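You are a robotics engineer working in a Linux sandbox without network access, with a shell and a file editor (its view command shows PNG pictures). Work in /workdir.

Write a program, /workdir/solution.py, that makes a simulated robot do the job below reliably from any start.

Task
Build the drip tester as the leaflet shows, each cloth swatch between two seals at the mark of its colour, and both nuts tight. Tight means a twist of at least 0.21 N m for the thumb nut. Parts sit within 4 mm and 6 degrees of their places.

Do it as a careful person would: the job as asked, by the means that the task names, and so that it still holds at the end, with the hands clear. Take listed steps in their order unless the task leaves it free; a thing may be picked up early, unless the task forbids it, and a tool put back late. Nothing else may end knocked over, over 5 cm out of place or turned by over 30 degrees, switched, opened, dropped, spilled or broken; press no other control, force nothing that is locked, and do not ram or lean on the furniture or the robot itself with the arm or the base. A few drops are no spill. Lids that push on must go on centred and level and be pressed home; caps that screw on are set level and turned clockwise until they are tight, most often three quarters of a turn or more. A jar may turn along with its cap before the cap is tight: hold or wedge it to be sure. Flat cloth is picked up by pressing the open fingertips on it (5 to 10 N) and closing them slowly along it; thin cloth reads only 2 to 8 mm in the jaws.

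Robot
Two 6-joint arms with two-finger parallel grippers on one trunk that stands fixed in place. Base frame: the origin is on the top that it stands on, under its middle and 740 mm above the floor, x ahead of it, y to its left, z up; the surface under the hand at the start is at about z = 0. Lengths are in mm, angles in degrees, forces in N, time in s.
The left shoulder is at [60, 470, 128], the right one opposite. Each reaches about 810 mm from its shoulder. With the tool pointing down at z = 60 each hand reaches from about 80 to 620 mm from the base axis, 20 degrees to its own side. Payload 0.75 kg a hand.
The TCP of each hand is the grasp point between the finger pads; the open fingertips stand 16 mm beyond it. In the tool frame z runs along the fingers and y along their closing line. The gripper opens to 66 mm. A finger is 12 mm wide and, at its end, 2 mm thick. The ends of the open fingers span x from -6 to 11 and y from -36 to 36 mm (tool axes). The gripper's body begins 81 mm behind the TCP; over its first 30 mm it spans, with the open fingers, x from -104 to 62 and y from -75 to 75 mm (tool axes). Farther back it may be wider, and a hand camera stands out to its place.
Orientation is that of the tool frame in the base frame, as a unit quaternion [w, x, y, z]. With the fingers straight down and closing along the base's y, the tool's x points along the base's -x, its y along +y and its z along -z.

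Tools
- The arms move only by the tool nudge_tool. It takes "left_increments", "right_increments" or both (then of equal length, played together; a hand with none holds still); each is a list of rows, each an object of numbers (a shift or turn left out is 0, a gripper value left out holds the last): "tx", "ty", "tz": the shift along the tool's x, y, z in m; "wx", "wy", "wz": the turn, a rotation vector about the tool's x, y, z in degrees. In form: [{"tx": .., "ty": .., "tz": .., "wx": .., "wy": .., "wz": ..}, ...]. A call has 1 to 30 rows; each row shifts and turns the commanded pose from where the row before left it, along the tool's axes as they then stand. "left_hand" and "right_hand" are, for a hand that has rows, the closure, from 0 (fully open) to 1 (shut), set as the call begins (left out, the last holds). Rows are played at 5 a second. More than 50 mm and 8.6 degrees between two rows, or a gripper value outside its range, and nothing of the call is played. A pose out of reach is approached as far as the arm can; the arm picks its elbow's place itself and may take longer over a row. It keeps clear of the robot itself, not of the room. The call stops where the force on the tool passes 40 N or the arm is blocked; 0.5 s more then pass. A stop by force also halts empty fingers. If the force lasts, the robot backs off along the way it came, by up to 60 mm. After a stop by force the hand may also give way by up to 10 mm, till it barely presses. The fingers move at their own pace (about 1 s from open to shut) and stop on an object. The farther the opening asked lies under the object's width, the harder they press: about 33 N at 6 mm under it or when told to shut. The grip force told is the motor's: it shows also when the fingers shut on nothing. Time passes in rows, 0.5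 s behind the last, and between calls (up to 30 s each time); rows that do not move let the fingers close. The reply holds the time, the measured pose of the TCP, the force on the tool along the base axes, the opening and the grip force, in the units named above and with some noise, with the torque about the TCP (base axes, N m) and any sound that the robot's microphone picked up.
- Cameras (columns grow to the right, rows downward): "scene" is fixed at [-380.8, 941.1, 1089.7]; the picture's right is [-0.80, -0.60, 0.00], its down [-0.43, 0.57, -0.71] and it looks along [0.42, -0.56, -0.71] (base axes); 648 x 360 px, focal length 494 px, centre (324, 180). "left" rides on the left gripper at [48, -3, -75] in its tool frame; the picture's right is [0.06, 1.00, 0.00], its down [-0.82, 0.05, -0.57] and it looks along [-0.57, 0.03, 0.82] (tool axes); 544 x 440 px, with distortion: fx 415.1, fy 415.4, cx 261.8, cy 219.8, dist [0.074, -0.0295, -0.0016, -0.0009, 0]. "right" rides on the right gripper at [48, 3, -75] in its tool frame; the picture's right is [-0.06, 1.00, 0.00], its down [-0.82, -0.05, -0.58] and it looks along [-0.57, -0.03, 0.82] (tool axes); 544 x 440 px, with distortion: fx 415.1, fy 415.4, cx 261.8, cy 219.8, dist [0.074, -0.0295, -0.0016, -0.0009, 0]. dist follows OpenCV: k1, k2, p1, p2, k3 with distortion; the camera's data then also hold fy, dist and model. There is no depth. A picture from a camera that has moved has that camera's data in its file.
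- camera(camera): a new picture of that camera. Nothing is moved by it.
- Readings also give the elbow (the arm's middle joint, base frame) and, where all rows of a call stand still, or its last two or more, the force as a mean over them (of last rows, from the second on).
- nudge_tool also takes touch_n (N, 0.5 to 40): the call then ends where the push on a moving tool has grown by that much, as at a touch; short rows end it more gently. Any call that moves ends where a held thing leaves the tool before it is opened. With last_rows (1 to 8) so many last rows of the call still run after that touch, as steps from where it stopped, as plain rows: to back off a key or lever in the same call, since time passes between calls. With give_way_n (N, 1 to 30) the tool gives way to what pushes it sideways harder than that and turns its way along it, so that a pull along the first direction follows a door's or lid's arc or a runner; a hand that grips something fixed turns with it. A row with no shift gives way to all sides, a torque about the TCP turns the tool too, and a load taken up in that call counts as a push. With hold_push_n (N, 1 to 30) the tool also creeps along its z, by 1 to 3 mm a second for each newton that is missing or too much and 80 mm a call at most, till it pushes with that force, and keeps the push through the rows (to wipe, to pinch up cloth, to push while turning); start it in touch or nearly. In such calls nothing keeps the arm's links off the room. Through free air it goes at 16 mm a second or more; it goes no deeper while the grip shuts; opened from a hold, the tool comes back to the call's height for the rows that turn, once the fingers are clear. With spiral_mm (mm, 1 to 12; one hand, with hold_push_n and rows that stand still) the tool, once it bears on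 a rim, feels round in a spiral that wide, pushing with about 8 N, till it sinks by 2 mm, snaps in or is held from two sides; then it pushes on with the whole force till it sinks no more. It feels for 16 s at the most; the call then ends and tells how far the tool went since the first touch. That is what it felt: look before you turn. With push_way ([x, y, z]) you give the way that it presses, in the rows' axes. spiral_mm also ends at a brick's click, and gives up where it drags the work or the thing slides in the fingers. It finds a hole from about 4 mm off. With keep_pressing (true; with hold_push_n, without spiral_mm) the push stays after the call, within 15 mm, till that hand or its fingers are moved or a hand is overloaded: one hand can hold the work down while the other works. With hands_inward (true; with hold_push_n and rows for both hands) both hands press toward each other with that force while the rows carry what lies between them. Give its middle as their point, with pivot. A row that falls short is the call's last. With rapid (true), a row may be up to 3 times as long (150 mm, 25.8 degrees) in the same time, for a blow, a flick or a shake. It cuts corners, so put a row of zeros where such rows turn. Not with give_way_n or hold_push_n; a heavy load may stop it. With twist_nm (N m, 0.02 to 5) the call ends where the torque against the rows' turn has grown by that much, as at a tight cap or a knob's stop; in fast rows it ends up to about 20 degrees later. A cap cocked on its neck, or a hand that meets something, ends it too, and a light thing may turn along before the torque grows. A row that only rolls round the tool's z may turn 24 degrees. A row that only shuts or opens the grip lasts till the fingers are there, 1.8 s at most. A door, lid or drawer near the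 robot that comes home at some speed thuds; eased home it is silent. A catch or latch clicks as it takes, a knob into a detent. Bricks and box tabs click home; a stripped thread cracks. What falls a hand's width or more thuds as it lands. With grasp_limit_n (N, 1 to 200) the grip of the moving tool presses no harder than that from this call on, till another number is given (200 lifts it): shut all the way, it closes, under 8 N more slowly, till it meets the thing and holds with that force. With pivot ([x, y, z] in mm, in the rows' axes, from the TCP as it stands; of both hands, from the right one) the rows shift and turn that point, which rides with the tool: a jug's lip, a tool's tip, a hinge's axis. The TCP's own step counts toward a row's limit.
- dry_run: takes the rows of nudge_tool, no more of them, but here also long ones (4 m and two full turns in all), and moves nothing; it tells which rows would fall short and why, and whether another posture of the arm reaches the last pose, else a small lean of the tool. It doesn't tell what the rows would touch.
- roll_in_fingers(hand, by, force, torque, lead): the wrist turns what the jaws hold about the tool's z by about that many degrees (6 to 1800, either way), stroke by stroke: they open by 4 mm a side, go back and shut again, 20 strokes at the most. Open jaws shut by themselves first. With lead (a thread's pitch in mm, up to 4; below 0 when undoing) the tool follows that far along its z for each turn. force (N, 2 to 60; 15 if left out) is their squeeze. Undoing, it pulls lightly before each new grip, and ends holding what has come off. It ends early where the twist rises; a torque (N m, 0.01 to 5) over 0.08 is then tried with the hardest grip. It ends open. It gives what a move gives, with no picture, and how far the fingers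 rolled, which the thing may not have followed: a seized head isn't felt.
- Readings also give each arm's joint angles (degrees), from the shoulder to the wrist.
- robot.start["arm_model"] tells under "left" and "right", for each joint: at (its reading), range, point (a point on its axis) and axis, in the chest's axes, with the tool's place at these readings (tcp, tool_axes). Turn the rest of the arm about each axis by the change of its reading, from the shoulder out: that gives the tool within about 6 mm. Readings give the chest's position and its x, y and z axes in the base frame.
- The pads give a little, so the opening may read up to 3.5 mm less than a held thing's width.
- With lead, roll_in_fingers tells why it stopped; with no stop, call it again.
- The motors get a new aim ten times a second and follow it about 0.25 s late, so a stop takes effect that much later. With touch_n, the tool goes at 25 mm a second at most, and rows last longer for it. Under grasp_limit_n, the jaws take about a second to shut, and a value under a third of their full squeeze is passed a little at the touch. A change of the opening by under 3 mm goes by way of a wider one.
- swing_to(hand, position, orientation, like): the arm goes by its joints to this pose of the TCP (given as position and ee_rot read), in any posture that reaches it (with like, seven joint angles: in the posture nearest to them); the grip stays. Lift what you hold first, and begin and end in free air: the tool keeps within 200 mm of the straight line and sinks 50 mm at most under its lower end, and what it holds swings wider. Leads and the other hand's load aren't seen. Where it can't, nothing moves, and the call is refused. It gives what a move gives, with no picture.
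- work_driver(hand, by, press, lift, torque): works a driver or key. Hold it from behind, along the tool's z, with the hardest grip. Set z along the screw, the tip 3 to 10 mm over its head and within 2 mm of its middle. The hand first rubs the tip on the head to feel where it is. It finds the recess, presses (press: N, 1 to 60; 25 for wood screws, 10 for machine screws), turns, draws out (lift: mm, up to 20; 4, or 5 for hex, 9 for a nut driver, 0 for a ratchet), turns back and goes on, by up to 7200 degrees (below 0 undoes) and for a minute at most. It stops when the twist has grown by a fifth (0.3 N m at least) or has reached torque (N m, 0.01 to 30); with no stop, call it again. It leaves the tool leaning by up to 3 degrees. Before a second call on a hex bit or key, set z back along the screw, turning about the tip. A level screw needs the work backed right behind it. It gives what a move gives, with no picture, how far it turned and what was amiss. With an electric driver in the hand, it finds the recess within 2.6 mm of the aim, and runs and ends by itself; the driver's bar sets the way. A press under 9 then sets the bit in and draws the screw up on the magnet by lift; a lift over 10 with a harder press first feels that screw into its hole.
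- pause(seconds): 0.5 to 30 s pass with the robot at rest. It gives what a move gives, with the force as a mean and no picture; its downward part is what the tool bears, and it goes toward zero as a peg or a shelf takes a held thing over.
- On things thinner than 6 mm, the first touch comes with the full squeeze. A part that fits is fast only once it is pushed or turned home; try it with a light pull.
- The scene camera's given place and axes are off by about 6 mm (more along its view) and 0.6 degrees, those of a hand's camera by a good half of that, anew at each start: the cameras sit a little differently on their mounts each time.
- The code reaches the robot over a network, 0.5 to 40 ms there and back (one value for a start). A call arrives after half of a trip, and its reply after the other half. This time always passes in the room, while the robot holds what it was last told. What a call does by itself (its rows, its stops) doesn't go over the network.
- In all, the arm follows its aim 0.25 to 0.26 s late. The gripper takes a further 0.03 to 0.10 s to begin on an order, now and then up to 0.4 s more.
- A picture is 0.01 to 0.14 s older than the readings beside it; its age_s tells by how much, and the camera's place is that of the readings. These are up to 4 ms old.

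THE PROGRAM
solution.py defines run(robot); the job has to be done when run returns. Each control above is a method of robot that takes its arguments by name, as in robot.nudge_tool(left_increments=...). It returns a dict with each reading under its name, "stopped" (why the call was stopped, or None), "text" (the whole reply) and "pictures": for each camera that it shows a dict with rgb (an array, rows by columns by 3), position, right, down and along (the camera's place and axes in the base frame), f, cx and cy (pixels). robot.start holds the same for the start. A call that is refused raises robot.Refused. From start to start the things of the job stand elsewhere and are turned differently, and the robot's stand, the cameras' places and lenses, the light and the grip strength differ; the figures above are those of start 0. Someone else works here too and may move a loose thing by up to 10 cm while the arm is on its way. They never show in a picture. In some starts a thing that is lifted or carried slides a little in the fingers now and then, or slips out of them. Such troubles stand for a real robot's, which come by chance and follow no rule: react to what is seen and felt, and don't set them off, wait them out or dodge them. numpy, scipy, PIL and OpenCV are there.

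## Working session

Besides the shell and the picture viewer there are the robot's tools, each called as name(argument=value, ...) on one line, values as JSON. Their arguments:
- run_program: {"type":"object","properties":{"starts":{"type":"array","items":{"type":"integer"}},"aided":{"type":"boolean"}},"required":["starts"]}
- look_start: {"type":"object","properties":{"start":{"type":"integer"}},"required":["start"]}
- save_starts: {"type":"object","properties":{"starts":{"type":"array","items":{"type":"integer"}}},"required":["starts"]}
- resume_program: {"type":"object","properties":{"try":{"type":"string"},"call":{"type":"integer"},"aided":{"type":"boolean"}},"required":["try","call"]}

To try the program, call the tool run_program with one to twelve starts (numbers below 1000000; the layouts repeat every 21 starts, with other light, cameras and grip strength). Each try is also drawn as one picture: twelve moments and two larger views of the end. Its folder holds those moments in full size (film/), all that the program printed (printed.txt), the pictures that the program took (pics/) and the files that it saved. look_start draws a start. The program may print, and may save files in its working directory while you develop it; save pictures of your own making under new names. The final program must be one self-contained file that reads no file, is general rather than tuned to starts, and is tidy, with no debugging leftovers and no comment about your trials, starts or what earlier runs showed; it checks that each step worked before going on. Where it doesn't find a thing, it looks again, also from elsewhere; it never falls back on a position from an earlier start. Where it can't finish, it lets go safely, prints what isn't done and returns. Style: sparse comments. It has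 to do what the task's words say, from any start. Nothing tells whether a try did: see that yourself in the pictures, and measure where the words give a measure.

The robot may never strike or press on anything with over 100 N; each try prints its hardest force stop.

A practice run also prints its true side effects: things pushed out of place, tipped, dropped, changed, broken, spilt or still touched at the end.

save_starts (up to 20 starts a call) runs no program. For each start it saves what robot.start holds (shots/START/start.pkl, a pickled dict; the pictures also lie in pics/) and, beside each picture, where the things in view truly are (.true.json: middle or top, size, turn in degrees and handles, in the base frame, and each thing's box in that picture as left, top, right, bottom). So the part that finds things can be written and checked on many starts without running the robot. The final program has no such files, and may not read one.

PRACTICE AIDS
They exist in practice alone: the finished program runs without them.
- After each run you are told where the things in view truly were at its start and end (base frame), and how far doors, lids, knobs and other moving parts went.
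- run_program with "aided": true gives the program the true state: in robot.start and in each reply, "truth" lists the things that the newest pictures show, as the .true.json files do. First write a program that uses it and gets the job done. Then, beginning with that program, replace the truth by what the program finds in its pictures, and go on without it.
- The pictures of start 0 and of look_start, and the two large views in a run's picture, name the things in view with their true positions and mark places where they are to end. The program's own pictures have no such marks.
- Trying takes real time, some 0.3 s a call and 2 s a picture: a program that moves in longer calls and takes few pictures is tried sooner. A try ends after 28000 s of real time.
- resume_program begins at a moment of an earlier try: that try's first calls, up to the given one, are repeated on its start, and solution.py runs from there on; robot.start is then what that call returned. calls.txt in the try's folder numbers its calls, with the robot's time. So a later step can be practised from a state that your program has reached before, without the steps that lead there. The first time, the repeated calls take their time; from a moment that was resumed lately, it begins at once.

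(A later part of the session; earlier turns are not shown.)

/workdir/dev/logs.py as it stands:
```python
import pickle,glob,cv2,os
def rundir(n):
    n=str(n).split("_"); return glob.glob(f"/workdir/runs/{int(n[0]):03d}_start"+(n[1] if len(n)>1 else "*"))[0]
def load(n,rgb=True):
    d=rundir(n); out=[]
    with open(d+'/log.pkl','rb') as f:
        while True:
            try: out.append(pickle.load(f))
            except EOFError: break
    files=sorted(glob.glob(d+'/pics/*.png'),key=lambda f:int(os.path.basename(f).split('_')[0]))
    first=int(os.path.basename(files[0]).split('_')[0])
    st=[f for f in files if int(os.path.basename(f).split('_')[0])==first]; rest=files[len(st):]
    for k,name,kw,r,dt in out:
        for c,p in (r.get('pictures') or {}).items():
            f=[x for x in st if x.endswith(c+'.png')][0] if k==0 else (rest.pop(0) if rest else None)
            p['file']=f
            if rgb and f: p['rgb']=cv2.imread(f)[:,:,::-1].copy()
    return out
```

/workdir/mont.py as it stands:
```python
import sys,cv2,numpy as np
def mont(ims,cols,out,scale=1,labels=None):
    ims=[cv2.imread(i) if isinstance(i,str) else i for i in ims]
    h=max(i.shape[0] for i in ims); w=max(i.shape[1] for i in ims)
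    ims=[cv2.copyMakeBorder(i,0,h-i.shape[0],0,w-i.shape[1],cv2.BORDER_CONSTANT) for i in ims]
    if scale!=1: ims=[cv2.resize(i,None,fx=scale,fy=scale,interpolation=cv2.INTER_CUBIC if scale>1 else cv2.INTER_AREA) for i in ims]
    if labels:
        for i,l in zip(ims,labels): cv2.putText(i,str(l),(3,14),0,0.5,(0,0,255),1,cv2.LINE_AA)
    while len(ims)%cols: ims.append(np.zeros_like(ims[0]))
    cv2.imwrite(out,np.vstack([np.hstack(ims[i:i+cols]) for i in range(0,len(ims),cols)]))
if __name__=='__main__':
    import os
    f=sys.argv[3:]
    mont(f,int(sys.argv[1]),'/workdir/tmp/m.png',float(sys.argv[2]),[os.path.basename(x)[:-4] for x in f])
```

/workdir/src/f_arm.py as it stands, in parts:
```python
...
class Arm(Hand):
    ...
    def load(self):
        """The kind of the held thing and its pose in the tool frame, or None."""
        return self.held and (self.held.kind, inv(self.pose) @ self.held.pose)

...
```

```bash
cd /workdir && cat src/d_vision.py
```

```text
# ---------------------------------------------------------------- pictures

# For each material, the least and the most of log(red/green), log(blue/green) and log(brightness),
# with the table's colour as the unit.
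TONES = np.array([
    [[-0.03, -0.08, -1.2], [0.04, 0.04, 0.4]],  # TABLE
    [[-0.14, 0.08, -0.5], [-0.04, 0.26, 0.8]],  # WHITE
    [[-0.20, -0.03, -4.0], [0.04, 0.30, -0.88]],  # BLACK
    [[-0.15, 0.17, -1.0], [-0.08, 0.27, -0.22]],  # GREY
    [[-3.00, 0.00, -2.5], [-0.34, 0.40, 0.3]],  # TEAL
    [[0.38, -2.00, -2.0], [2.00, 0.10, 0.5]],  # ORANGE
    [[-1.00, 0.60, -2.0], [0.20, 3.00, 0.3]],  # BLUE
    [[0.00, -4.00, -2.2], [0.40, -0.45, 0.4]],  # YELLOW
    [[-0.08, -4.00, -2.5], [0.50, -0.25, 0.6]],  # BRASS
    [[-0.40, 0.08, -1.1], [-0.15, 0.36, 0.3]],  # GLASS
    [[0.11, -0.45, -1.2], [0.35, -0.08, 0.3]],  # WOOD
    [[-0.16, 0.08, -0.8], [-0.04, 0.30, 0.8]],  # STEEL
    [[-0.16, -0.08, -1.5], [0.06, 0.28, 0.8]],  # MIRROR
    [[-0.25, -0.20, -4.0], [0.20, 0.35, -0.35]],  # BORE
    [[-9.00, -9.00, -9.0], [9.00, 9.00, 9.0]],  # VAGUE
    [[-9.00, -9.00, -9.0], [9.00, 9.00, 9.0]],  # BACKDROP
], np.float32)
TONE_BLUR = np.array([0.04, 0.05, 0.25], np.float32)
ALIKE = np.all((TONES.mean(1)[:, None] > TONES[:, 0]) & (TONES.mean(1)[:, None] < TONES[:, 1]), axis=2)
DISTINCT = ~(ALIKE | ALIKE.T)
DISTINCT[BACKDROP, BLACK:GLASS] = DISTINCT[BLACK:GLASS, BACKDROP] = DISTINCT[STEEL, GREY] = DISTINCT[GREY, STEEL] = True
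BORDER = 12


def tones(colours, table):
    red, green, blue = np.moveaxis(np.log(colours * (200 / table).astype(np.float32) + 10), -1, 0)
    return red - green, blue - green, (red + green + blue) / 3 - np.float32(np.log(210))


def table_colour(colours, guess):
    """The colour of those pixels that share the guess's hue, if there are enough of them."""
    red, blue, bright = tones(colours, guess)
    table = (np.abs(red) < 0.04) & (np.abs(blue) < 0.06) & (bright > -0.8)
    return np.median(colours[table], axis=0) if table.mean() > 0.05 else guess


class View:
    """A hand's picture, freed of distortion, with the readings that go with it."""

    def __init__(self, picture, arm):
        self.arm, self.q, self.width = arm, arm.q, arm.width
        self.lens = np.array([[picture["f"], 0, picture["cx"]], [0, picture["fy"], picture["cy"]], [0, 0, 1]])
        self.size = np.array(picture["rgb"].shape[1::-1])
        maps = cv2.initUndistortRectifyMap(self.lens, np.array(picture["dist"]), None, self.lens,
                                           tuple(self.size.tolist()), cv2.CV_32FC1)
        rgb = cv2.remap(np.ascontiguousarray(picture["rgb"]), *maps, cv2.INTER_CUBIC, borderMode=cv2.BORDER_REPLICATE)
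        self.image = cv2.GaussianBlur(rgb.astype(np.float32), (0, 0), 0.7)
        self.suits = None

    def grade(self, table):
        """Works out how well each pixel suits each material, from 0 to 255."""
        blue = self.image[..., 2:]
        glare = np.where((self.image > 250) & (blue <= 250), np.maximum(self.image, blue * table / table[2]), self.image)
        plain, unclipped = tones(self.image, table), tones(glare, table)
        self.suits = np.empty((len(TONES), *self.image.shape[:2]), np.uint8)
        for material, (low, high) in enumerate(TONES):
            channels = unclipped if material == TABLE else plain
            off = [np.maximum(a - c, c - b) / blur for c, a, b, blur in zip(channels, low, high, TONE_BLUR)]
            self.suits[material] = 255 * np.clip(1 - np.maximum(np.maximum(off[0], off[1]), off[2]), 0, 1)

    def frozen(self):
        """A copy whose camera stays where it is now believed to be."""
        view = copy.copy(self)
        view.arm = types.SimpleNamespace(camera=self.arm.camera, fingers=self.arm.fingers, camera_motion=0)
        return view

    def suit(self, materials, pixels):
        u, v = (np.clip(pixels[..., k] + 0.5, 0, self.size[k] - 1).astype(int) for k in (0, 1))
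        return self.suits[materials, v, u] / np.float32(255)

    def shows(self, pixels):
        return np.all((pixels > BORDER) & (pixels < self.size - BORDER), axis=-1)

    def project(self, camera, points):
        local = (points - camera[:3, 3]) @ camera[:3, :3]
        return (local @ self.lens.T)[..., :2] / np.maximum(local[..., 2:], 1)

    def trace(self, camera, points, tangents):
        """The pixels of edge samples and the edges' normals there."""
        pixels = self.project(camera, points)
        along = self.project(camera, points + 0.1 * tangents) - pixels
        return pixels, np.c_[along[:, 1], -along[:, 0]] / (norm(along, axis=1)[:, None] + 1e-12)

    def rays(self, camera, pixels):
        rays = np.c_[pixels, np.ones(len(pixels))] @ inv(self.lens).T @ camera[:3, :3].T
        return rays / norm(rays, axis=1)[:, None]

    def dropped(self, pixels, height):
        """Where the pixels' rays meet a level plane."""
        camera = self.arm.camera
        rays = self.rays(camera, pixels)
        return camera[:3, 3] + rays * ((camera[2, 3] - height) / np.maximum(-rays[:, 2:], 0.05))

    def rates(self, camera, points, normals):
        """How far a twist moves each point's pixel along its normal."""
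        local = (points - camera[:3, 3]) @ camera[:3, :3]
        depth = np.maximum(local[:, 2:], 1)
        across = normals * np.diag(self.lens)[:2] / depth
        shift = np.c_[across, -(across * local[:, :2] / depth).sum(1)] @ camera[:3, :3].T
        return np.c_[shift, np.cross(points, shift)]

    def search(self, pixels, normals, sides, radius):
        """The offset of the likeliest edge along each normal, and how far it is to be trusted."""
        offsets = np.arange(-np.ceil(radius) - 4.5, np.ceil(radius) + 4.6, 0.5)
        spots = (pixels[:, None] + offsets[:, None] * normals[:, None]).astype(np.float32)
        colours = cv2.remap(self.image, spots[..., 0], spots[..., 1], cv2.INTER_CUBIC, borderMode=cv2.BORDER_REPLICATE)
        slope = norm(colours[:, 9:-7] - colours[:, 7:-9], axis=2)
        before, middle, after = slope[:, :-2], slope[:, 1:-1], slope[:, 2:]
        first, second = (0.1 + 0.9 * self.suit(sides[:, [k]], spots) for k in (0, 1))
        beside = first[:, 4:-14] * second[:, 14:-4]
        trust = (np.clip((middle - 2.5) / 7, 0, 1) * ((middle >= before) & (middle > after))
                 * np.maximum(first[:, 4:-14], first[:, :-18]) * np.maximum(second[:, 14:-4], second[:, 18:]))
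        offsets = offsets[9:-9]
        merit = trust * np.sqrt((beside + 0.2) * np.minimum(middle, 50)) * np.exp(-(offsets / radius)**2)
        best = np.arange(len(pixels)), merit.argmax(1)
        bend = np.minimum(before[best] - 2 * middle[best] + after[best], -1e-6)
        return offsets[best[1]] + np.clip(0.25 * (before[best] - after[best]) / bend, -0.5, 0.5), trust[best]


def visible_edges(view, camera, scene, everywhere=False):
    """Points, tangents and the materials to either side of the edges that the scene's first shape shows."""
    shape, pose = scene[0]
    points, tangents = shape.edges(apply(inv(pose), camera[:3, 3]))
    places = apply(pose, points)
    pixels, normals = view.trace(camera, places, tangents @ pose[:3, :3].T)
    keep = np.flatnonzero(((places - camera[:3, 3]) @ camera[:3, 2] > 30) & (view.shows(pixels) | everywhere))
    keep = keep[np.linspace(0, len(keep) - 1, min(len(keep), 500)).astype(int)]
    beside = np.vstack([pixels[keep] + offset * normals[keep] for offset in (-2, -0.15, 0.15, 2)])
    ranges, materials, owners = (a.reshape(4, -1) for a in cast(scene, camera[:3, 3], view.rays(camera, beside)))
    beyond = ranges[1:3] - norm(places[keep] - camera[:3, 3], axis=1)
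    seen = (beyond.max(0) > -1.5) & np.any((owners[1:3] == 0) & (beyond > -12) & (beyond < 3), axis=0)
    seen &= (materials[0] == materials[1]) & (materials[2] == materials[3]) & np.all(materials != VAGUE, axis=0)
    return points[keep[seen]], tangents[keep[seen]], materials[1:3, seen].T


# ------------------------------------------------------------------ belief

class Belief:
    """A Kalman filter over the arms' errors and the poses of the things."""

    def __init__(self):
        self.x, self.cov = np.zeros(0), np.zeros((0, 0))

    def add(self, sigmas):
        self.x = np.r_[self.x, np.zeros(len(sigmas))]
        self.cov = block_diag(self.cov, np.diag(np.square(sigmas)))
        return slice(len(self.x) - len(sigmas), len(self.x))

    def loosen(self, slot, sigmas, keep=1.0):
        self.x[slot] *= keep
        self.cov[slot] *= keep
        self.cov[:, slot] *= keep
        self.cov[slot, slot] += np.diag(np.square(sigmas))


class Thing:
    """A thing on the table, in a hand or on the base: `parent` is None, the arm or the base.

    It is `askew` if it need not lie flat on the table; `views` are the pictures of it since it fell.
    """

    def __init__(self, belief, kind):
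        self.belief, self.kind, self.slot = belief, kind, belief.add(np.zeros(6))
        self.parent, self.anchor, self.offset = None, frame(), frame()
        self.lost, self.askew, self.agreement, self.credit, self.views = False, False, 0.0, 0.0, []

    def put(self, parent, anchor, offset, sigmas):
        """The sigmas tell how far it may be shifted along and turned about the anchor's axes."""
        self.parent, self.anchor, self.offset = parent, anchor, offset
        self.belief.loosen(self.slot, sigmas, keep=0)

    def set_loose(self, lost):
        """Leaves it where it is believed to be, but no longer as part of a hand or the base."""
        pose = self.pose
        anchor = frame(pose[:3, 3] * [1, 1, not lost])
        self.put(None, anchor, frame() if lost else inv(anchor) @ pose, [2, 2, 2, 3, 3, 3])
        self.lost, self.askew, self.views = lost, True, []

    def surface(self):
        """Nothing sinks into the table."""
        for _ in range(3):
            lowest = min(apply(self.pose, self.kind.shape.points), key=lambda point: point[2])
            rate = np.r_[UP, np.cross(lowest, UP)] @ self.motion()[:, self.slot]
            gain = self.belief.cov[self.slot, self.slot] @ rate
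            self.belief.x[self.slot] -= gain * min(lowest[2] + 0.5, 0) / (rate @ gain + 0.1)

    @property
    def centre(self):
        return apply(self.pose, self.kind.shape.centre)

    @property
    def doubtful(self):
        return 0 < len(self.views) < 3 and not self.lost

    @property
    def root(self):
        return self.parent.root if isinstance(self.parent, Thing) else self

    @property
    def hinge(self):
        own = stepped(self.anchor, self.belief.x[self.slot])
        return self.parent.pose @ own if self.parent else own

    @property
    def pose(self):
        return self.hinge @ self.offset

    def motion(self):
        """Columns: the twist that each entry of the belief gives it."""
        motion = self.parent.motion() if self.parent else np.zeros((6, len(self.belief.x)))
        motion[:, self.slot] += twists(self.hinge)
        return motion


class Hand:
    """Where a hand and its camera truly are, given the readings of the joints."""

    SLACK = np.array([0.7, 0.7, 0.7, 0.2, 0.2, 0.2])

    def __init__(self, belief, name):
        self.belief, self.name = belief, name
        self.joints = belief.add([1.5, 1, 1, 2.2, 1.6, 2.2, 0.15, 0.3, 0.5, 0.5])
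        self.flange = belief.add([0.7, 0.7, 0.7, 0.3, 0.3, 0.3])
        self.slack = belief.add(self.SLACK)
        self.mount = belief.add([2.5, 2.5, 4.5, 0.25, 0.25, 0.25])
        self.q, self.last_seen, self.width, self.table, self.held = np.zeros(6), np.zeros(6), OPEN, None, None

    def bends(self, q):
        """How the joints' zero errors and their give under the arm's weight add to the readings."""
        return np.c_[np.eye(6), np.diag(gravity(self.name, q))[:, 1:5]]

    def pose_at(self, q):
        x = self.belief.x
        return stepped(forward(self.name, q + self.bends(q) @ x[self.joints]), x[self.flange] + x[self.slack])

    def joints_for(self, pose):
        """The readings at which the tool truly has this pose, or None."""
        x = self.belief.x
        q = inverse(self.name, pose @ inv(stepped(frame(), x[self.flange] + x[self.slack])))
        return None if q is None else q - self.bends(q - x[self.joints][:6]) @ x[self.joints]

    @property
    def pose(self):
        return self.pose_at(self.q)

    @property
    def camera(self):
        return self.pose @ stepped(MOUNT[self.name], self.belief.x[self.mount])

    def motion(self):
        motion, bends = np.zeros((6, len(self.belief.x))), self.bends(self.q)
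        motion[:, self.joints] = joint_twists(self.name, self.q + bends @ self.belief.x[self.joints]) @ bends
        motion[:, self.flange] = motion[:, self.slack] = twists(self.pose)
        return motion

    @property
    def camera_motion(self):
        motion = self.motion()
        motion[:, self.mount] = twists(self.camera)
        return motion

    @property
    def fingers(self):
        pose = self.pose
        return [(shape, pose @ frame([0, side * self.width / 2, 0])) for side, shape in FINGERS.items()]

    def age(self):
        """What the model of the arm misses stays much the same only over short moves."""
        keep = 0.98 * np.exp(-norm(self.q - self.last_seen) / 40)
        self.belief.loosen(self.slack, self.SLACK * np.sqrt(1 - keep**2), keep)
        self.last_seen = self.q


class Fit:
    """Moves the belief till a thing's edges lie on those in a picture."""

    def __init__(self, view, thing, alone=False):
        self.view, self.thing, self.belief = view, thing, thing.belief
        self.prior = self.belief.x.copy()
        self.link = thing.motion() - (0 if alone else view.arm.camera_motion)
        self.gain = self.belief.cov @ self.link.T
        self.spread = self.link @ self.gain
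        self.information, self.pull = np.zeros((6, 6)), np.zeros(6)
        self.agreement = self.count = self.met = self.tried = 0
        self.unsettled = self.spread

    def placed(self, edges):
        camera, pose = self.view.arm.camera, self.thing.pose
        points = apply(pose, edges[0])
        return (camera, points, *self.view.trace(camera, points, edges[1] @ pose[:3, :3].T))

    def slide(self, edges):
        """Tries all likely shifts in the picture, takes the best and gives its score."""
        keep = np.flatnonzero(DISTINCT[tuple(edges[2].T)])
        if len(keep) < 6:
            return 0.0
        edges = [a[keep[::len(keep) // 90 + 1]] for a in edges]
        view, sides = self.view, edges[2]
        camera, points, pixels, normals = self.placed(edges)
        middle = points[np.argsort(norm(pixels - view.size / 2, axis=1))[:len(points) // 2]].mean(0)
        rates = view.rates(camera, np.array([middle, middle]), np.eye(2))
        scatter = rates @ self.spread @ rates.T + 0.01 * np.eye(2)
        ways = self.gain @ rates.T @ inv(scatter)
        self.unsettled = self.spread - self.link @ ways @ rates @ self.spread
        variances, axes = np.linalg.eigh(scatter)
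        sigmas = np.minimum(np.sqrt(variances), 120)
        step = max(1.5, np.sqrt(sigmas.prod() / 80))
        grid = np.array(list(itertools.product(*(np.arange(-n, n + 1) * step for n in (3.5 * sigmas / step).round()))))
        oddness = norm(grid / np.maximum(sigmas, step / 2), axis=1)
        shifts, oddness = grid[oddness < 3.6] @ axes.T, oddness[oddness < 3.6]
        moves = np.array([twist[:3] + np.cross(twist[3:], points) for twist in (self.link @ ways).T])
        spots = view.project(camera, points + np.tensordot(shifts, moves, 1))
        reach = max(3, step) * normals
        match = view.suit(sides[:, 0], spots - reach) * view.suit(sides[:, 1], spots + reach)
        scores = np.where(view.shows(spots), match, 0.2).mean(1) * (1 - 0.01 * oddness**2)
        self.belief.x = self.prior + ways @ shifts[scores.argmax()]
        return scores.max()

    def settle(self, edges):
        if len(edges[0]) < 6:
            self.agreement = self.count = self.met = self.tried = 0
            return
        view, sides = self.view, edges[2]
        telling = DISTINCT[tuple(sides.T)]
        camera, points, pixels, normals = self.placed(edges)
        noise = np.hypot(0.5, 0.25 * view.lens[0, 0] / norm(points - camera[:3, 3], axis=1))
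        rates = view.rates(camera, points, normals)
        doubt = np.sqrt(np.abs((rates @ self.unsettled * rates).sum(1)).max())
        least = 2.2 * np.median(noise) + 0.7
        for radius in np.geomspace(np.clip(2.5 * doubt, least + 1.5, 16), least, 5):
            offsets, trust = view.search(pixels, normals, sides, radius)
            weights = (trust * np.where(telling, 1, 0.4 * min(1, 4 / radius)**2) * view.shows(pixels)
                       / (1 + (2 * offsets / radius)**2)**2 / noise**2 * min(0.5, 40 / len(points)))
            self.information = rates.T @ (rates * weights[:, None])
            pull = rates.T @ (weights * offsets) + self.information @ self.link @ (self.belief.x - self.prior)
            self.pull = np.linalg.solve(np.eye(6) + self.information @ self.spread, pull)
            self.belief.x = self.prior + self.gain @ self.pull
            camera, points, pixels, normals = self.placed(edges)
            rates = view.rates(camera, points, normals)
        offsets, trust = view.search(pixels, normals, sides, least)
        met = (trust > 0.25) & (np.abs(offsets) < 0.8 * least)
        self.count, self.met, self.tried = telling.sum(), met.sum(), len(met)
        self.agreement = np.sum(telling & met) / max(self.count, 1)
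        self.unsettled = np.linalg.solve(np.eye(6) + self.spread @ self.information, self.spread)

    def evidence(self):
        """Edges that were found count for the fit, the others against it."""
        return self.met - TWO_FACED.get(self.thing.kind, 0.5) * self.tried

    def surprise(self):
        """How many sigmas the fit lies from what was believed."""
        return np.sqrt(abs(self.pull @ self.spread @ self.pull))

    def vagueness(self):
        """How well the fit tells where the thing is, seen from the camera."""
        rates = np.c_[np.eye(3), np.cross(self.thing.pose[:3, 3], np.eye(3))]
        return np.sqrt(np.linalg.eigvalsh(rates @ self.unsettled @ rates.T).max())

    def accept(self):
        learnt = np.linalg.solve(np.eye(6) + self.information @ self.spread, self.information)
        cov = self.belief.cov - self.gain @ learnt @ self.gain.T
        self.belief.cov = (cov + cov.T) / 2
        self.thing.agreement, self.thing.lost = self.agreement, False

    def reject(self):
        self.belief.x = self.prior.copy()
```

```bash
cd /workdir && grep -E "MOVE|TROUBLE|DROP|FOUND|DEFEAT|CRASH|END" runs/024_start109/trace.txt | cut -c1-170 | head -70; cat dev/v2.py
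```

```text
 121 MOVE t=168 real=225 sleeve [139. 278.   0.] tip 0 left cost 0.7 tilt 10 turn 285  -> base [-106.6    0.    13.4]
 170 MOVE t=198 real=266 sleeve [624. 264.   0.] tip 0 left cost 0.9 tilt 10 turn 345  -> table [180.  20.   0.]
 189 MOVE t=225 real=298 sleeve [181.  20.   0.] tip 0 right cost 0.6 tilt 10 turn 75  -> base [106.6   0.   13.4]
 209 MOVE t=257 real=338 cup [255. 228.   0.] tip 0 left cost 1.3 tilt 10 turn 315  -> base [-40.    0.   14.4]
 230 MOVE t=285 real=368 cup [528. 358.   0.] tip 0 left cost 3.8 tilt 30 turn 330  -> base [40.   0.  14.4]
 278 MOVE t=312 real=410 white plate [422.  79.   0.] tip 0 left cost 0.3 tilt 10 turn 180  -> table [120. 140.   0.]
 299 MOVE t=341 real=440 white plate [120. 138.   0.] tip 0 right cost 1.2 tilt 10 turn 180  -> base [ 0.   0.  63.4]
 359 MOVE t=378 real=488 seal [308. 328.  -0.] tip 0 left cost 1.9 tilt 10 turn 330  -> white plate [-40.   0.  10.]
 382 MOVE t=412 real=522 seal [332. 250.  -0.] tip 0 left cost 7.1 tilt 30 turn 0  -> white plate [40.  0. 10.]
 409 MOVE t=446 real=564 blue hoop [ 389. -468.   -0.] tip 0 right cost 0.6 tilt 10 turn 0  -> white plate [-40.   0.  18.]
 431 MOVE t=475 real=597 orange hoop [151. -44.  -0.] tip 0 right cost 0.6 tilt 10 turn 75  -> white plate [40.  0. 18.]
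 461 MOVE t=502 real=632 seal [208. 429.  -0.] tip 0 left cost 3.7 tilt 20 turn 210  -> white plate [-40.   0.  26.]
 616 DEFEAT no seal is to be found
 617 END t=748 real=882
# survey evaluation over many logs: python v2.py 8_0 8_1 ...
from lib import *
import json,multiprocessing as mp,os
def truth_of(start):
    out=[]
    for f in glob.glob(f'/workdir/shots/{start%21}/pics/*.true.json'):
        d=json.load(open(f)); out+= d if isinstance(d,list) else d.get('things',d.get('truth'))
    return out
def views_of(run):
    L=load(run); w=World(); H={h:Hand(w.belief,h) for h in SIDE}; views=[]; last=L[0][3]; truth=[]
    for k,n,kw,r,dt in L:
        truth+=r.get('truth',[])
        if n=='nudge_tool': last=r
        if n=='camera' and kw['camera']!='scene':
            h=kw['camera']; H[h].q=inverse(h,rpose(last,h)); H[h].width=last[h+'_grip_width']
            v=View(r['pictures'][h],H[h]); v.k=k; views.append(v)
    views=views[:16]
    ok=[w.calibrate(H[h],[v for v in views if v.arm is H[h]][:8]) for h in SIDE]
    return w,H,views,truth,ok
def one(run):
    cv2.setNumThreads(1)
    w,H,views,truth,ok=views_of(run); t=time.time()
    see=World.see; seen=set()
    def s2(s,*a): see(s,*a); seen.update(s.things)
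    World.see=s2; w.survey(views); World.see=see; truth+=truth_of(int(run.split('_')[1])); tb=w.table.cloud
    out=[];errs=[]
    for th in w.things:
        c=apply(th.pose,th.kind.height/2*UP); d=[np.array(a['centre'][:2])-c[:2] for a in truth if NAME.get(a['name'])==th.kind.name]; d=min(d,key=norm) if d else None
        if d is not None and norm(d)<15 and not th.lost: errs.append(norm(d))
        elif th.kind not in (NUT,BLOCK,LEAFLET,FUNNEL,TUBE) or th.lost or len(w.all_of(th.kind))>th.kind.count: out.append('%s%s@%.0f,%.0f'%(th.kind.name,'?'*th.lost,*c[:2])+('/%.0f'%heading(th.pose[:,0]) if not th.kind.round else ''))
        if th.pose[2,2]<.99: out.append('%s tilt %.0f'%(th.kind.name,angle_between(th.pose[:3,2],UP)))
    out+=['[pruned %s@%.0f,%.0f %.2f]'%(t.kind.name,*t.pose[:2,3],t.credit) for t in seen if t not in w.things]+['(weak %s %.2f)'%(t.kind.name,t.credit) for t in w.things if t.credit<.3]
    out+=['L%.0f,%.0f,%.0f %.1f'%(*t.pose[:2,3],heading(t.pose[:,0]),t.credit) for t in w.all_of(LEAFLET)]
    return '%s %s %.0fs err %.1f/%.1f miss %s | %s'%(run,'' if all(ok) else ok,time.time()-t,np.mean(errs),max(errs),[k.name for k in w.missing()],' '.join(out))
if __name__=='__main__':
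    with mp.Pool(2) as p:
        for s in p.imap(one,sys.argv[1:]): print(s,flush=True)
```

```bash
cd /workdir && cat dev/ovs.py | head -40; grep -vE "^ *[0-9]+ (nudge|dry)" runs/024_start109/trace.txt | cut -c1-200 | sed -n 1,30p; ls runs/024_start109 | head -20
```

```text
import sys; sys.path[:0]=['/workdir','/workdir/dev']
from mont import *
from logs import rundir
cols=int(sys.argv[1]); sc=float(sys.argv[2]); A=[a.split(':') for a in sys.argv[3:]]
import glob
def near(r,a): return min(glob.glob(rundir(r)+"/ov/*.jpg"),key=lambda f:abs(int(f[-8:-4])-int(a)-.1))
F=[near(*x) for x in A]; mont(F,cols,"/workdir/tmp/m.png",sc,[r+":"+f[-8:-4] for (r,a),f in zip(A,F)])
  38  examine
  41   look   B [ 291.9 -108.7]
  41  examine
  44   look   B [ 291.8 -108.7]
  44  examine
  46   look   B [ 291.9 -108.7]
  46  examine
  48   look   B [ 291.9 -108.7]
  48  examine
  48  park
  51   look base:0.79  B [ 291.8 -109. ]
  51  examine
  52  park
  55   look base:1.00  B [ 291.8 -109. ]
  55  examine
  57   look leaf:0.47  B [ 291.7 -109. ]
  57  examine
  59   look   B [ 291.7 -109. ]
  59  examine
  62   look base:0.95  B [ 291.8 -108.8]
  62  examine
  64   look base:0.90 seal:0.53  B [ 291.9 -108.7]
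  64  examine
  66   look base:0.97  B [ 291.9 -108.7]
  66  examine
  68   look   B [ 291.9 -108.7]
  68  examine
  70   look base:0.73  B [ 291.9 -108.7]
  70  examine
  72   look base:0.98  B [ 291.8 -108.8]
calls.txt
ck
film
film.png
log.pkl
ov
pics
printed.txt
solution.py
trace.txt
```

```bash
cd /workdir && cat src/g_plan.py
```

```text
# ---------------------------------------------------------------- planning

def box(x, y, z):
    return np.array(list(itertools.product(x, y, z)), float)


FINGER_CORNERS = np.vstack([box((-4, 10), (0, 3), [16]), box((-16, 21), (0, 20), [-25]), box((-24, 30), (0, 24), (-55, -78))])
BODY_CORNERS = [box((-28, 30), (-76, 76), (-125, -78)), box((20, 66), (-14, 14), (-94, -68)),
                box((-106, -28), (-24, 24), (-148, -100)), box((-36, 36), (-36, 36), (-235, -125))]
FINGER_PLANES, BODY_PLANES = hull(FINGER_CORNERS), [hull(corners) for corners in BODY_CORNERS]
PAD = np.array([2.0, 0, 10])
HOVER, LIFT = 30.0, 25.0


def opening_for(width):
    return min(width + 12, OPEN)


def grasp(kind, hold, tilt, poses):
    """A thing's pose in the tool frame when it is held at this tilt, with the fingertips clear of what it rests on."""
    relative = frame(PAD * [kind is not NUT, 1, 1]) @ inv(hold @ tool_pose((0, 0, 0), 0, tilt))
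    for pose in poses:
        up = rot_y(-np.copysign(tipping(pose), tilt)) @ UP
        gap = (apply(inv(relative), [[-6, 0, 16], [10, 0, 16]]) @ up).min() - (kind.shape.points @ up).min()
        relative = relative @ frame(min(0, gap - 1.2) * up)
    return relative


def grasps(kind, start, seat):
    """Ways to hold a thing from its pose `start` to a seat: a penalty, its pose in the tool frame, the width held."""
    if seat.support and seat.support.kind is not BLOCK:
        yield from ((rank, grasp(kind, kind.holds[0][0], tilt, [start]), kind.width) for rank, tilt in enumerate(kind.tilts))
        return
    ends = [start, seat.pose]
    leans = {tilt: max(abs(abs(tilt) - tipping(pose)) for pose in ends) for tilt in range(-175, 180, 5)}
    tilts = sorted((abs(lean - 8) / 12 + (tilt < 0), tilt) for tilt, lean in leans.items()
                   if lean < 62 and (tilt % 10 == 0 or min(leans.values()) > 30))
    for rank, (hold, width) in enumerate(kind.holds):
        if tipping(hold) < 45:
            yield from ((penalty + (5 + rank / 2) * bool(rank), grasp(kind, hold, tilt, ends), width) for penalty, tilt in tilts)
        else:
            yield 6, grasp(kind, hold, 0, []), width


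def backed(pose, by):
    return pose @ frame(-by * UP)


def overlap(kind, relative):
    """How far the tool must back off for the fingertips to be clear of the thing."""
    between = kind.round | (np.abs(kind.shape.points[:, 0] - apply(inv(relative), PAD)[0]) < 30)
    return 16 - apply(relative, kind.shape.points[between])[:, 2].min()


def shadow_gap(kind, pose, points):
    """The least gap between a thing and these points, as seen from above."""
    sides = ConvexHull(apply(pose, kind.shape.points)[:, :2]).equations
    points = points[norm(points[:, :2] - pose[:2, 3], axis=1) < 260]
    return (sides[:, :2] @ points[:, :2].T + sides[:, 2:]).max(0).min(initial=200)


def link_gap(a, b, points):
    shares = np.clip((points - a) @ (b - a) / norm(b - a)**2, 0, 1)
    return norm(points - a - np.outer(shares, b - a), axis=1).min(initial=np.inf) - 45


class Room:
    """Points on everything that a hand has to keep clear of."""

    def __init__(self, world, without=()):
        things = [thing for thing in world.things if thing not in without and not isinstance(thing.parent, Hand)]
        clouds = {thing: apply(thing.pose, thing.kind.shape.cloud) for thing in things}
        self.cloud = np.vstack([*clouds.values(), *(apply(pose, shape.cloud) for shape, pose in FIXTURES)])
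        self.loose = np.vstack([np.zeros((0, 3)), *(clouds[t] for t in things if t.kind.width and not t.parent and not t.lost)])
        self.wall, self.failed, self.turns = world.wall, world.failed, {}

    def bad_record(self, pose):
        """How often a step has failed with the hand in much this pose."""
        return sum(norm(step_between(pose, other) / np.repeat([25, 14], 3)) < 1 for other in self.failed)

    def clearance(self, arm, pose, q, width, load=None):
        """The least gap to the fingers, the rest of the arm or a load, given as (kind, pose in the tool frame)."""
        tips = apply(pose, np.vstack([FINGER_CORNERS + [0, width / 2, 0], FINGER_CORNERS * [1, -1, 1] - [0, width / 2, 0]]))
        body = apply(pose, np.vstack(BODY_CORNERS))
        carried = apply(pose @ load[1], load[0].shape.points) if load else np.zeros((0, 3))
        lowest = tips[:, 2].min()
        local = (self.cloud - pose[:3, 3]) @ pose[:3, :3]
        near = norm(local + 90 * UP, axis=1) < 260
        gaps = [lowest + 30 * (lowest > 0), body[:, 2].min() - 7, carried[:, 2].min(initial=np.inf),
                -outside(self.wall, np.vstack([tips, body, carried])).max() - 10]
        if near.any():
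            gaps += [outside(planes, local[near]).min() - 5 for planes in BODY_PLANES]
            beside = local[near & (self.cloud[:, 2] > lowest - 0.6 - 30 * (load is not None))]
            if len(beside):
                gaps.append(outside(FINGER_PLANES, np.c_[beside[:, 0], np.abs(beside[:, 1]) - width / 2, beside[:, 2]]).min())
            if load:
                gaps.append(outside(load[0].planes, apply(inv(load[1]), local[near])).min())
        shoulder, elbow, wrist = chain(arm.name, q)[2][1:4]
        high = self.cloud[(self.cloud[:, 2] > 100) & (norm(self.cloud[:, :2] - shoulder[:2], axis=1) > 110)]
        return min(*gaps, link_gap(elbow, wrist, high), link_gap(shoulder, elbow, carried))

    def admits(self, arm, pose, gap, width):
        q = arm.joints_for(pose)
        return strain(q) is not None and self.clearance(arm, pose, q, width, arm.load) > gap

    def covers(self, kind, pose):
        """Whether something loose lies on, or reaches over, a thing at this pose."""
        above = self.loose[:, 2] > apply(pose, kind.shape.points)[:, 2].max() + 2
        return shadow_gap(kind, pose, self.loose[above]) < (1 if kind.height < 10 else -4)

    def way_out(self, arm):
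        """The poses by which a hand takes up what it grips: straight up or, from under something, first aside."""

        def gap(poses):
            joints = [arm.joints_for(pose) for pose in poses]
            return min(-99 if q is None else self.clearance(arm, pose, q, arm.width, arm.load) for pose, q in zip(poses, joints))

        def lifts(aside):
            return [shifted(arm.pose, share * aside + rise * UP) for share, rise in ((0.5, 3), (1, 6), (1, LIFT), (1, 50))]

        ways = [lifts(rot_z(angle) @ [45, 0, 0]) for angle in range(0, 360, 30)]
        plain = lifts(np.zeros(3))[2:]
        aside = max(ways, key=lambda way: gap(way) + gap(way[1:]) / 10) if gap(plain) < -2 else None
        return aside[1:3] if aside and gap(aside[1:]) > 0 else plain[:1]

    def gap_around(self, kind, pose, above=-1.0):
        return shadow_gap(kind, pose, self.cloud[self.cloud[:, 2] > above])


def strain(q):
    """How awkward a posture is; None if it can't be had with room to spare."""
    if q is None or q[2] < 32 or np.any(q < JOINT_MIN + 8) or np.any(q > JOINT_MAX - 6) or q[4] < 12:
        return None
    return max(0, 55 - q[2]) / 15 + (q[3] / 60)**2 + (q[5] / 130)**2 + max(0, 30 - q[4]) / 15


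def best_turn(arm, room, kind, relative, pose, rise, width):
    """The cheapest way (cost, turn about the thing's axis) for the hand to hold a thing at `pose`.

    The hand has to back off from there, and to lift the thing by `rise`.
    """
    key = (arm, rise, width, *relative.round(2).ravel(), *pose.round(2).ravel())
    if key in room.turns:
        return room.turns[key]
    ways, away = [], overlap(kind, relative) + HOVER
    for turn in np.arange(0, 360, 15 if kind.round else 180) + heading(pose[2]) * kind.round * (tipping(pose) > 5):
        tool = pose @ frame(rotation=rot_z(turn)) @ inv(relative)
        if abs(tool[2, 1]) > (0.3 if tipping(pose) > 60 else 0.65) or tool[2, 2] > 0.05:
            continue
        poses = [tool, shifted(tool, rise * UP), backed(tool, away), shifted(tool, rise / 2 * UP), backed(tool, away / 2)]
        joints = [arm.joints_for(p) for p in poses[:3]]
        strains = [strain(q) for q in joints]
        if None not in strains:
            cost = max(strains) + 10 * abs(tool[2, 1]) + 1.5 * room.bad_record(tool)
            ways.append((cost, turn, poses, joints + joints[:2]))
    best = (np.inf, None)
    for cost, turn, poses, joints in sorted(ways, key=lambda way: way[0]):
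        if cost >= best[0]:
            break
        gap = np.inf
        for p, q in zip(poses, joints):
            gap = min(gap, room.clearance(arm, p, q, width))
            if gap < 0.8:
                break
        else:
            cost += max(0, 12 / (gap + 1) - 1)
            if cost < best[0] and arm.allowed(poses[0]) and arm.allowed(poses[2]):
                best = (cost, turn)
    room.turns[key] = best
    return best


def seat_turn(arm, room, seat):
    return best_turn(arm, room, *arm.load, seat.pose, seat.depth + LIFT, arm.span + 5)


def fouls_gripper(kind, relative, width):
    points = apply(relative, kind.shape.cloud)
    return (min(outside(planes, points).min() for planes in BODY_PLANES) < 5
            or outside(FINGER_PLANES, np.c_[points[:, 0], np.abs(points[:, 1]) - width / 2, points[:, 2]]).min() < -1.5)


Transfer = collections.namedtuple("Transfer", "cost arm relative turn width", defaults=(np.inf, None, None, None, None))


def cheapest(ways):
    return min(ways, key=lambda way: way[0])


def best_transfer(arms, room, kind, start, seat):
    """The cheapest way to take a thing from the pose `start` to a seat in one go."""
    best = Transfer()
    for penalty, relative, width in () if room.covers(kind, start) else grasps(kind, start, seat):
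        for arm in arms if penalty < best.cost and not fouls_gripper(kind, relative, width) else ():
            cost, turn = best_turn(arm, room, kind, relative, start, LIFT, opening_for(width))
            if cost + penalty < best.cost:
                cost += penalty + best_turn(arm, room, kind, relative, seat.pose, seat.depth + LIFT, width + 5)[0]
                best = cheapest([best, Transfer(cost, arm, relative, turn, width)])
    return best


def pushes(arms, world, thing):
    """Strokes (cost, arm, first pose, shift) by which the shut fingers would push a thing toward more room."""
    kind, room, whole = thing.kind, Room(world, [thing]), Room(world)
    points = apply(thing.pose, kind.shape.cloud)
    for angle, far in itertools.product(range(0, 360, 20), (45, 80)):
        way, across = rot_z(angle).T[:2]
        stages = [shifted(thing.pose, share * far * way) for share in (0, 0.25, 0.5, 0.75, 1)]
        gaps = [room.gap_around(kind, pose, above=points[:, 2].min() + 4) for pose in stages]
        if min(gaps) < min(gaps[0], 3) - 4 or not world.on_table(points + far * way, 15):
            continue
        gain = np.clip(room.gap_around(kind, stages[-1]), -20, 30) + min(gaps[-1], 30)
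        sideways = (points - thing.centre) @ across
        for aside, arm, turn, tilt in itertools.product((0, -0.6, 0.6), arms, (0, -45, 45, -90, 90), (0, 25)):
            lane = points[np.abs(sideways - aside * sideways.max()) < 9]
            if not len(lane):
                continue
            tips = np.r_[lane[np.argmin(lane @ way), :2], lane[:, 2].min() + 4]
            touch = backed(tool_pose(tips, heading(tips - SHOULDER[arm.name]) + turn, tilt), 16)
            q = arm.joints_for(touch)
            starts = (shifted(touch, -back * way) for back in (8, 14, 20, 28) if strain(q) is not None)
            start = next((pose for pose in starts if whole.clearance(arm, pose, q, 0) > 2.5), None)
            if start is not None:
                shift = touch[:3, 3] - start[:3, 3] + far * way
                poses = [shifted(start, by) for by in (0 * UP, 30 * UP, 70 * UP, shift / 3, shift * 2 / 3, shift, shift + 40 * UP)]
                if all(room.admits(arm, pose, 1.5, 0) for pose in poses):
                    yield strain(q) + 4 * abs(aside) + tilt / 25 - gain / 5 + 2 * room.bad_record(start), arm, start, shift


def route(arm, room, goal):
    """Joint readings that lead to `goal` over everything: up, across and down."""
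    load, ends = arm.load, (arm.q, goal)
    far = norm(arm.pose_at(goal)[:2, 3] - arm.pose[:2, 3]) > 90
    hang = arm.pose[2, 3] - apply(arm.held.pose, load[0].shape.points)[:, 2].min() if load else 16

    def gap(q):
        return room.clearance(arm, arm.pose_at(q), q, arm.width, load)

    def slack(a, b, margin, floor):
        """0 or more where the way from a to b keeps the margin, -1 where it nearly touches; gives up at `floor`."""
        least = np.inf
        for q in np.linspace(a, b, int(np.abs(b - a) @ [9, 9, 7, 3, 3, 2] / 25) + 2):
            least = min(least, (gap(q) - margin) / max(margin - 3, 6))
            if least <= floor:
                break
        return least

    margins = [min(22, gap(q) - 3) for q in ends]

    @functools.cache
    def raised(end, height, pull, swing):
        """A posture above one of the ends, and the slack of the way between the two."""
        pose = arm.pose_at(ends[end])
        outward = (pose[:3, 3] - SHOULDER[arm.name]) * [1, 1, 0]
        shares = np.linspace(min(pull, 1 - 230 / norm(outward)), 0.6, 12)
        found = (arm.joints_for(shifted(pose, max(0, height - pose[2, 3]) * UP - share * outward)) for share in shares)
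        q = next((q for q in found if strain(q) is not None), ends[end]) + swing * np.eye(6)[0]
        return q, slack(ends[end], q, margins[end], -1)

    detours = list(itertools.product((0, 0.2, 0.4), (0, -10, 10)))
    ways = sorted(itertools.product(150 * far + hang + np.arange(0, 250, 50), detours, detours),
                  key=lambda way: way[0] + sum(500 * pull + 20 * abs(swing) for pull, swing in way[1:]))
    best, path = -1, None
    for height, first, last in ways:
        (up, leaving), (over, arriving) = raised(0, height, *first), raised(1, height, *last)
        if min(leaving, arriving) > best:
            least = min(leaving, arriving, slack(up, over, 22 if far else max(*margins, 8), best))
            if least > best:
                best, path = least + 0.1, [up, over, goal]
            if best >= 0:
                break
    if path is None:
        raise Trouble("no free way")
    return path
```

```bash
cd /workdir && grep -n "seal" runs/024_start109/trace.txt | cut -c1-170 | head -20; head -12 runs/024_start109/trace.txt | cut -c1-400; ls runs/024_start109/ov | head -50 | tr '\n' ' '
```

```text
22:  64   look base:0.90 seal:0.53  B [ 291.9 -108.7]
148: 214   look cup:1.00 seal:1.00  B [ 291.7 -108.7]
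253: 359 MOVE t=378 real=488 seal [308. 328.  -0.] tip 0 left cost 1.9 tilt 10 turn 330  -> white plate [-40.   0.  10.]
258: 362   look funn:0.55 seal:0.88 seal:1.00  B [ 291.5 -109. ]
260: 364   look seal:0.91 seal:0.99  B [ 291.5 -109. ]
267: 370   look base:0.90 whit:0.98 seal:1.00 held [-0.07  0.05 -0.02  0.26  0.47 -0.05] B [ 291.5 -109.1]
269: 372   look base:0.99 whit:0.95 seal:0.90 held [-0.01  0.04 -0.07  0.27  0.57 -0.06] B [ 291.5 -109.1]
281: 381   look base:0.75 whit:0.92 seal:0.69  B [ 291.4 -108.9]
283: 382 MOVE t=412 real=522 seal [332. 250.  -0.] tip 0 left cost 7.1 tilt 30 turn 0  -> white plate [40.  0. 10.]
286: 384   look seal:1.00  B [ 291.5 -108.9]
288: 386   look seal:1.00  B [ 291.5 -108.9]
297: 394   look base:1.00 whit:1.00 seal:1.00 held [-0.47  0.08  0.64  0.07 -0.37 -0.06] B [ 291.4 -108.7]
299: 396   look base:0.93 whit:0.96 seal:1.00 held [-0.49  0.09  0.68  0.08 -0.34 -0.06] B [ 291.4 -108.7]
311: 405   look base:0.91 yoke:0.57 whit:0.96 seal:0.84  B [ 291.4 -108.7]
327: 420   look base:0.91 whit:0.91 seal:0.68 blue:0.95 held [-0.29 -0.05  0.17  0.05  0.51 -0.  ] B [ 291.6 -108.8]
329: 422   look base:0.91 whit:0.95 seal:0.57 blue:0.84 held [-0.26 -0.05  0.16  0.07  0.49 -0.01] B [ 291.6 -108.9]
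353: 441   look base:0.87 whit:1.00 seal:0.61 blue:0.71 oran:0.80 held [-0.47 -0.08 -1.   -0.17 -0.2   0.03] B [ 291.6 -108.8]
355: 443   look base:0.91 whit:0.96 seal:0.89 blue:0.74 oran:0.92 held [-0.41 -0.09 -1.12 -0.31  0.2   0.05] B [ 291.6 -108.8]
369: 461 MOVE t=502 real=632 seal [208. 429.  -0.] tip 0 left cost 3.7 tilt 20 turn 210  -> white plate [-40.   0.  26.]
374: 464   look seal:0.96  B [ 291.6 -108.8]
  38  examine
  41   look   B [ 291.9 -108.7]
  41  examine
  44   look   B [ 291.8 -108.7]
  44  examine
  46   look   B [ 291.9 -108.7]
  46  examine
  48   look   B [ 291.9 -108.7]
  48  examine
  48  park
  51   look base:0.79  B [ 291.8 -109. ]
  51  examine
0041.jpg 0044.jpg 0046.jpg 0048.jpg 0051.jpg 0055.jpg 0057.jpg 0059.jpg 0062.jpg 0064.jpg 0066.jpg 0068.jpg 0070.jpg 0072.jpg 0074.jpg 0077.jpg 0080.jpg 0082.jpg 0084.jpg 0086.jpg 0089.jpg 0093.jpg 0095.jpg 0097.jpg 0100.jpg 0103.jpg 0105.jpg 0107.jpg 0123.jpg 0125.jpg 0131.jpg 0133.jpg 0140.jpg 0172.jpg 0174.jpg 0181.jpg 0183.jpg 0189.jpg 0192.jpg 0194.jpg 0200.jpg 0202.jpg 0209.jpg 0212.jpg 0214.jpg 0220.jpg 0222.jpg 0230.jpg 0232.jpg 0234.jpg 
```

look_start(start=109)

```text
clock: 0.0
left_position: [300.1, 469.1, 315.7]
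left_ee_rot: [-0.008, 0.0, 1.0, 0.001]
left_force: [0.6, -0.2, -0.1]
left_ft_torque: [-0.03, -0.02, -0.02]
left_grip_width: 66.1
left_grasp_force: 0.0
left_joint angles: [0.3, -19.6, 0.0, 93.1, -0.1, 107.4, 0.2]
left_elbow: [13.7, 468.5, 431.3]
right_position: [280.5, -216.1, 322.6]
right_ee_rot: [-0.005, -0.002, 1.0, -0.006]
right_force: [-1.0, -0.4, -0.5]
right_ft_torque: [-0.01, 0.01, -0.02]
right_grip_width: 66.1
right_grasp_force: 0.1
right_joint angles: [49.0, -1.0, 0.0, 72.9, 0.1, 109.0, 48.7]
right_elbow: [95.9, -428.9, 427.5]
chest position: [0.3, -0.1, 127.9]
chest axes: [[1.0, 0.0004, 0.0], [-0.0004, 1.0, 0.0], [0.0, 0.0, 1.0]]
pictures: runs/025_start109/pics/000_scene.png, runs/025_start109/pics/000_right.png, runs/025_start109/pics/000_left.png
```

View /workdir/runs/025_start109/pics/000_scene.png

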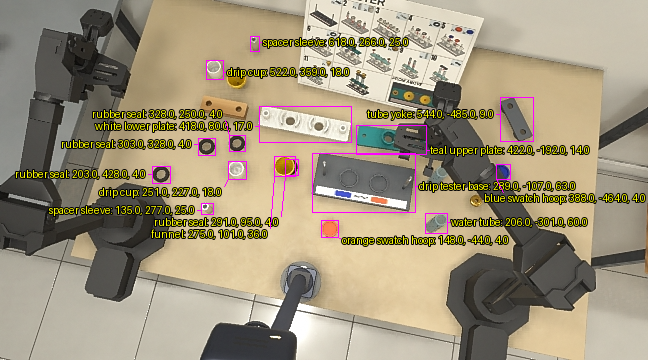

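```bash
cd /workdir && ls runs/024_start109/pics | head -40 | tr '\n' ' '; cat dev/pics.py; python - <<'E'
import json
d=json.load(open('/workdir/shots/4/pics/000_scene.true.json'))
d=d if isinstance(d,list) else d.get('things',d.get('truth'))
for a in d: print(a['name'],a.get('centre'),a.get('size'))
E
```

```text
000_left.json 000_left.png 000_right.json 000_right.png 000_scene.json 000_scene.png 007_left.json 007_left.png 010_left.json 010_left.png 012_left.json 012_left.png 014_left.json 014_left.png 017_left.json 017_left.png 019_left.json 019_left.png 021_left.json 021_left.png 024_left.json 024_left.png 028_right.json 028_right.png 030_right.json 030_right.png 032_right.json 032_right.png 035_right.json 035_right.png 037_right.json 037_right.png 039_right.json 039_right.png 042_right.json 042_right.png 044_right.json 044_right.png 050_right.json 050_right.png # montage of a plain run's pictures between two robot times: pics.py rundir t0 t1 [cols scale]
import sys,glob,os,cv2,numpy as np
d=sys.argv[1]; t0,t1=map(float,sys.argv[2:4]); cols=int(sys.argv[4]) if len(sys.argv)>4 else 6; sc=float(sys.argv[5]) if len(sys.argv)>5 else .5
cs=[l.split() for l in open(d+'/calls.txt') if 'camera' in l]
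fs=sorted((f for f in glob.glob(d+'/pics/*.png') if not os.path.basename(f).startswith('000')),key=lambda f:int(os.path.basename(f).split('_')[0]))
print(len(cs),len(fs)); ims=[]
for c,f in zip(cs,fs):
    if t0<=float(c[1])<=t1:
        im=cv2.resize(cv2.rotate(cv2.imread(f),cv2.ROTATE_180),None,fx=sc,fy=sc,interpolation=cv2.INTER_AREA); cv2.putText(im,'%s %.0fs %s'%(c[0],float(c[1]),os.path.basename(f)[:-4]),(2,14),0,.45,(0,0,255),1); ims.append(im)
ims+=[0*ims[0]]*(-len(ims)%cols)
cv2.imwrite('/workdir/tmp/m.png',np.vstack([np.hstack(ims[i:i+cols]) for i in range(0,len(ims),cols)]))
drip tester base [289.0, -107.0, 63.0] [260.0, 116.0, 127.0]
white lower plate [418.0, 80.0, 17.0] [248.0, 56.0, 34.0]
teal upper plate [422.0, -192.0, 14.0] [248.0, 56.0, 28.0]
tube yoke [544.0, -485.0, 9.0] [122.0, 42.0, 17.0]
drip cup [251.0, 227.0, 18.0] [40.0, 40.0, 36.0]
spacer sleeve [618.0, 266.0, 25.0] [20.0, 20.0, 50.0]
rubber seal [291.0, 95.0, 4.0] [44.0, 44.0, 8.0]
rubber seal [303.0, 328.0, 4.0] [44.0, 44.0, 8.0]
blue swatch hoop [388.0, -464.0, 4.0] [44.0, 44.0, 8.0]
water tube [206.0, -301.0, 60.0] [30.0, 30.0, 120.0]
funnel [275.0, 101.0, 36.0] [52.0, 52.0, 56.0]
spacer sleeve [135.0, 277.0, 25.0] [20.0, 20.0, 50.0]
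rubber seal [328.0, 250.0, 4.0] [44.0, 44.0, 8.0]
rubber seal [203.0, 428.0, 4.0] [44.0, 44.0, 8.0]
orange swatch hoop [148.0, -44.0, 4.0] [44.0, 44.0, 8.0]
water tube [324.0, -288.0, 60.0] [30.0, 30.0, 120.0]
```

```bash
cd /workdir/dev && export OMP_NUM_THREADS=1 OPENBLAS_NUM_THREADS=1 && cat > /workdir/tmp/c1.py <<'E'
import sys; sys.path.insert(0,'/workdir/dev')
from lib import *
import glob,json,os
run=sys.argv[1]; P=np.array([float(a) for a in sys.argv[2:5]])
ims=[]
for f in sorted(glob.glob(f'/workdir/runs/{run}/pics/*.json'),key=lambda f:int(os.path.basename(f).split('_')[0])):
    if 'scene' in f or 'true' in f: continue
    c=json.load(open(f)); 
    d=P-np.array(c['position']); z=d@np.array(c['along'])
    if z<50: continue
    u=c['cx']+c['f']*(d@np.array(c['right']))/z; v=c['cy']+c['f']*(d@np.array(c['down']))/z
    if 20<u<524 and 20<v<420 and z<600:
        im=cv2.imread(f[:-4]+'png'); r=int(90*c['f']/z*0.8)
        M=np.array([[100/r,0,100-u*100/r],[0,100/r,100-v*100/r]]); cr=cv2.warpAffine(im,M,(200,200)); cr=cv2.rotate(cr,cv2.ROTATE_180)
        cv2.putText(cr,os.path.basename(f)[:-5]+' %d'%z,(2,14),0,.45,(0,0,255),1); ims.append(cr)
ims=ims[:28]; cols=7; ims+=[0*ims[0]]*(-len(ims)%cols)
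cv2.imwrite('/workdir/tmp/m.png',np.vstack([np.hstack(ims[i:i+cols]) for i in range(0,len(ims),cols)]))
E
python /workdir/tmp/c1.py 024_start109 285 97 15; python v2.py 24_109 8_4
```

```text
24_109 [None, None] 11s err 4.0/5.9 miss ['seal'] | cup@528,357 L527,-87,-93 3.2
8_4 [None, None] 11s err 4.4/6.3 miss [] | (weak seal 0.20) L527,-88,-93 3.1
```

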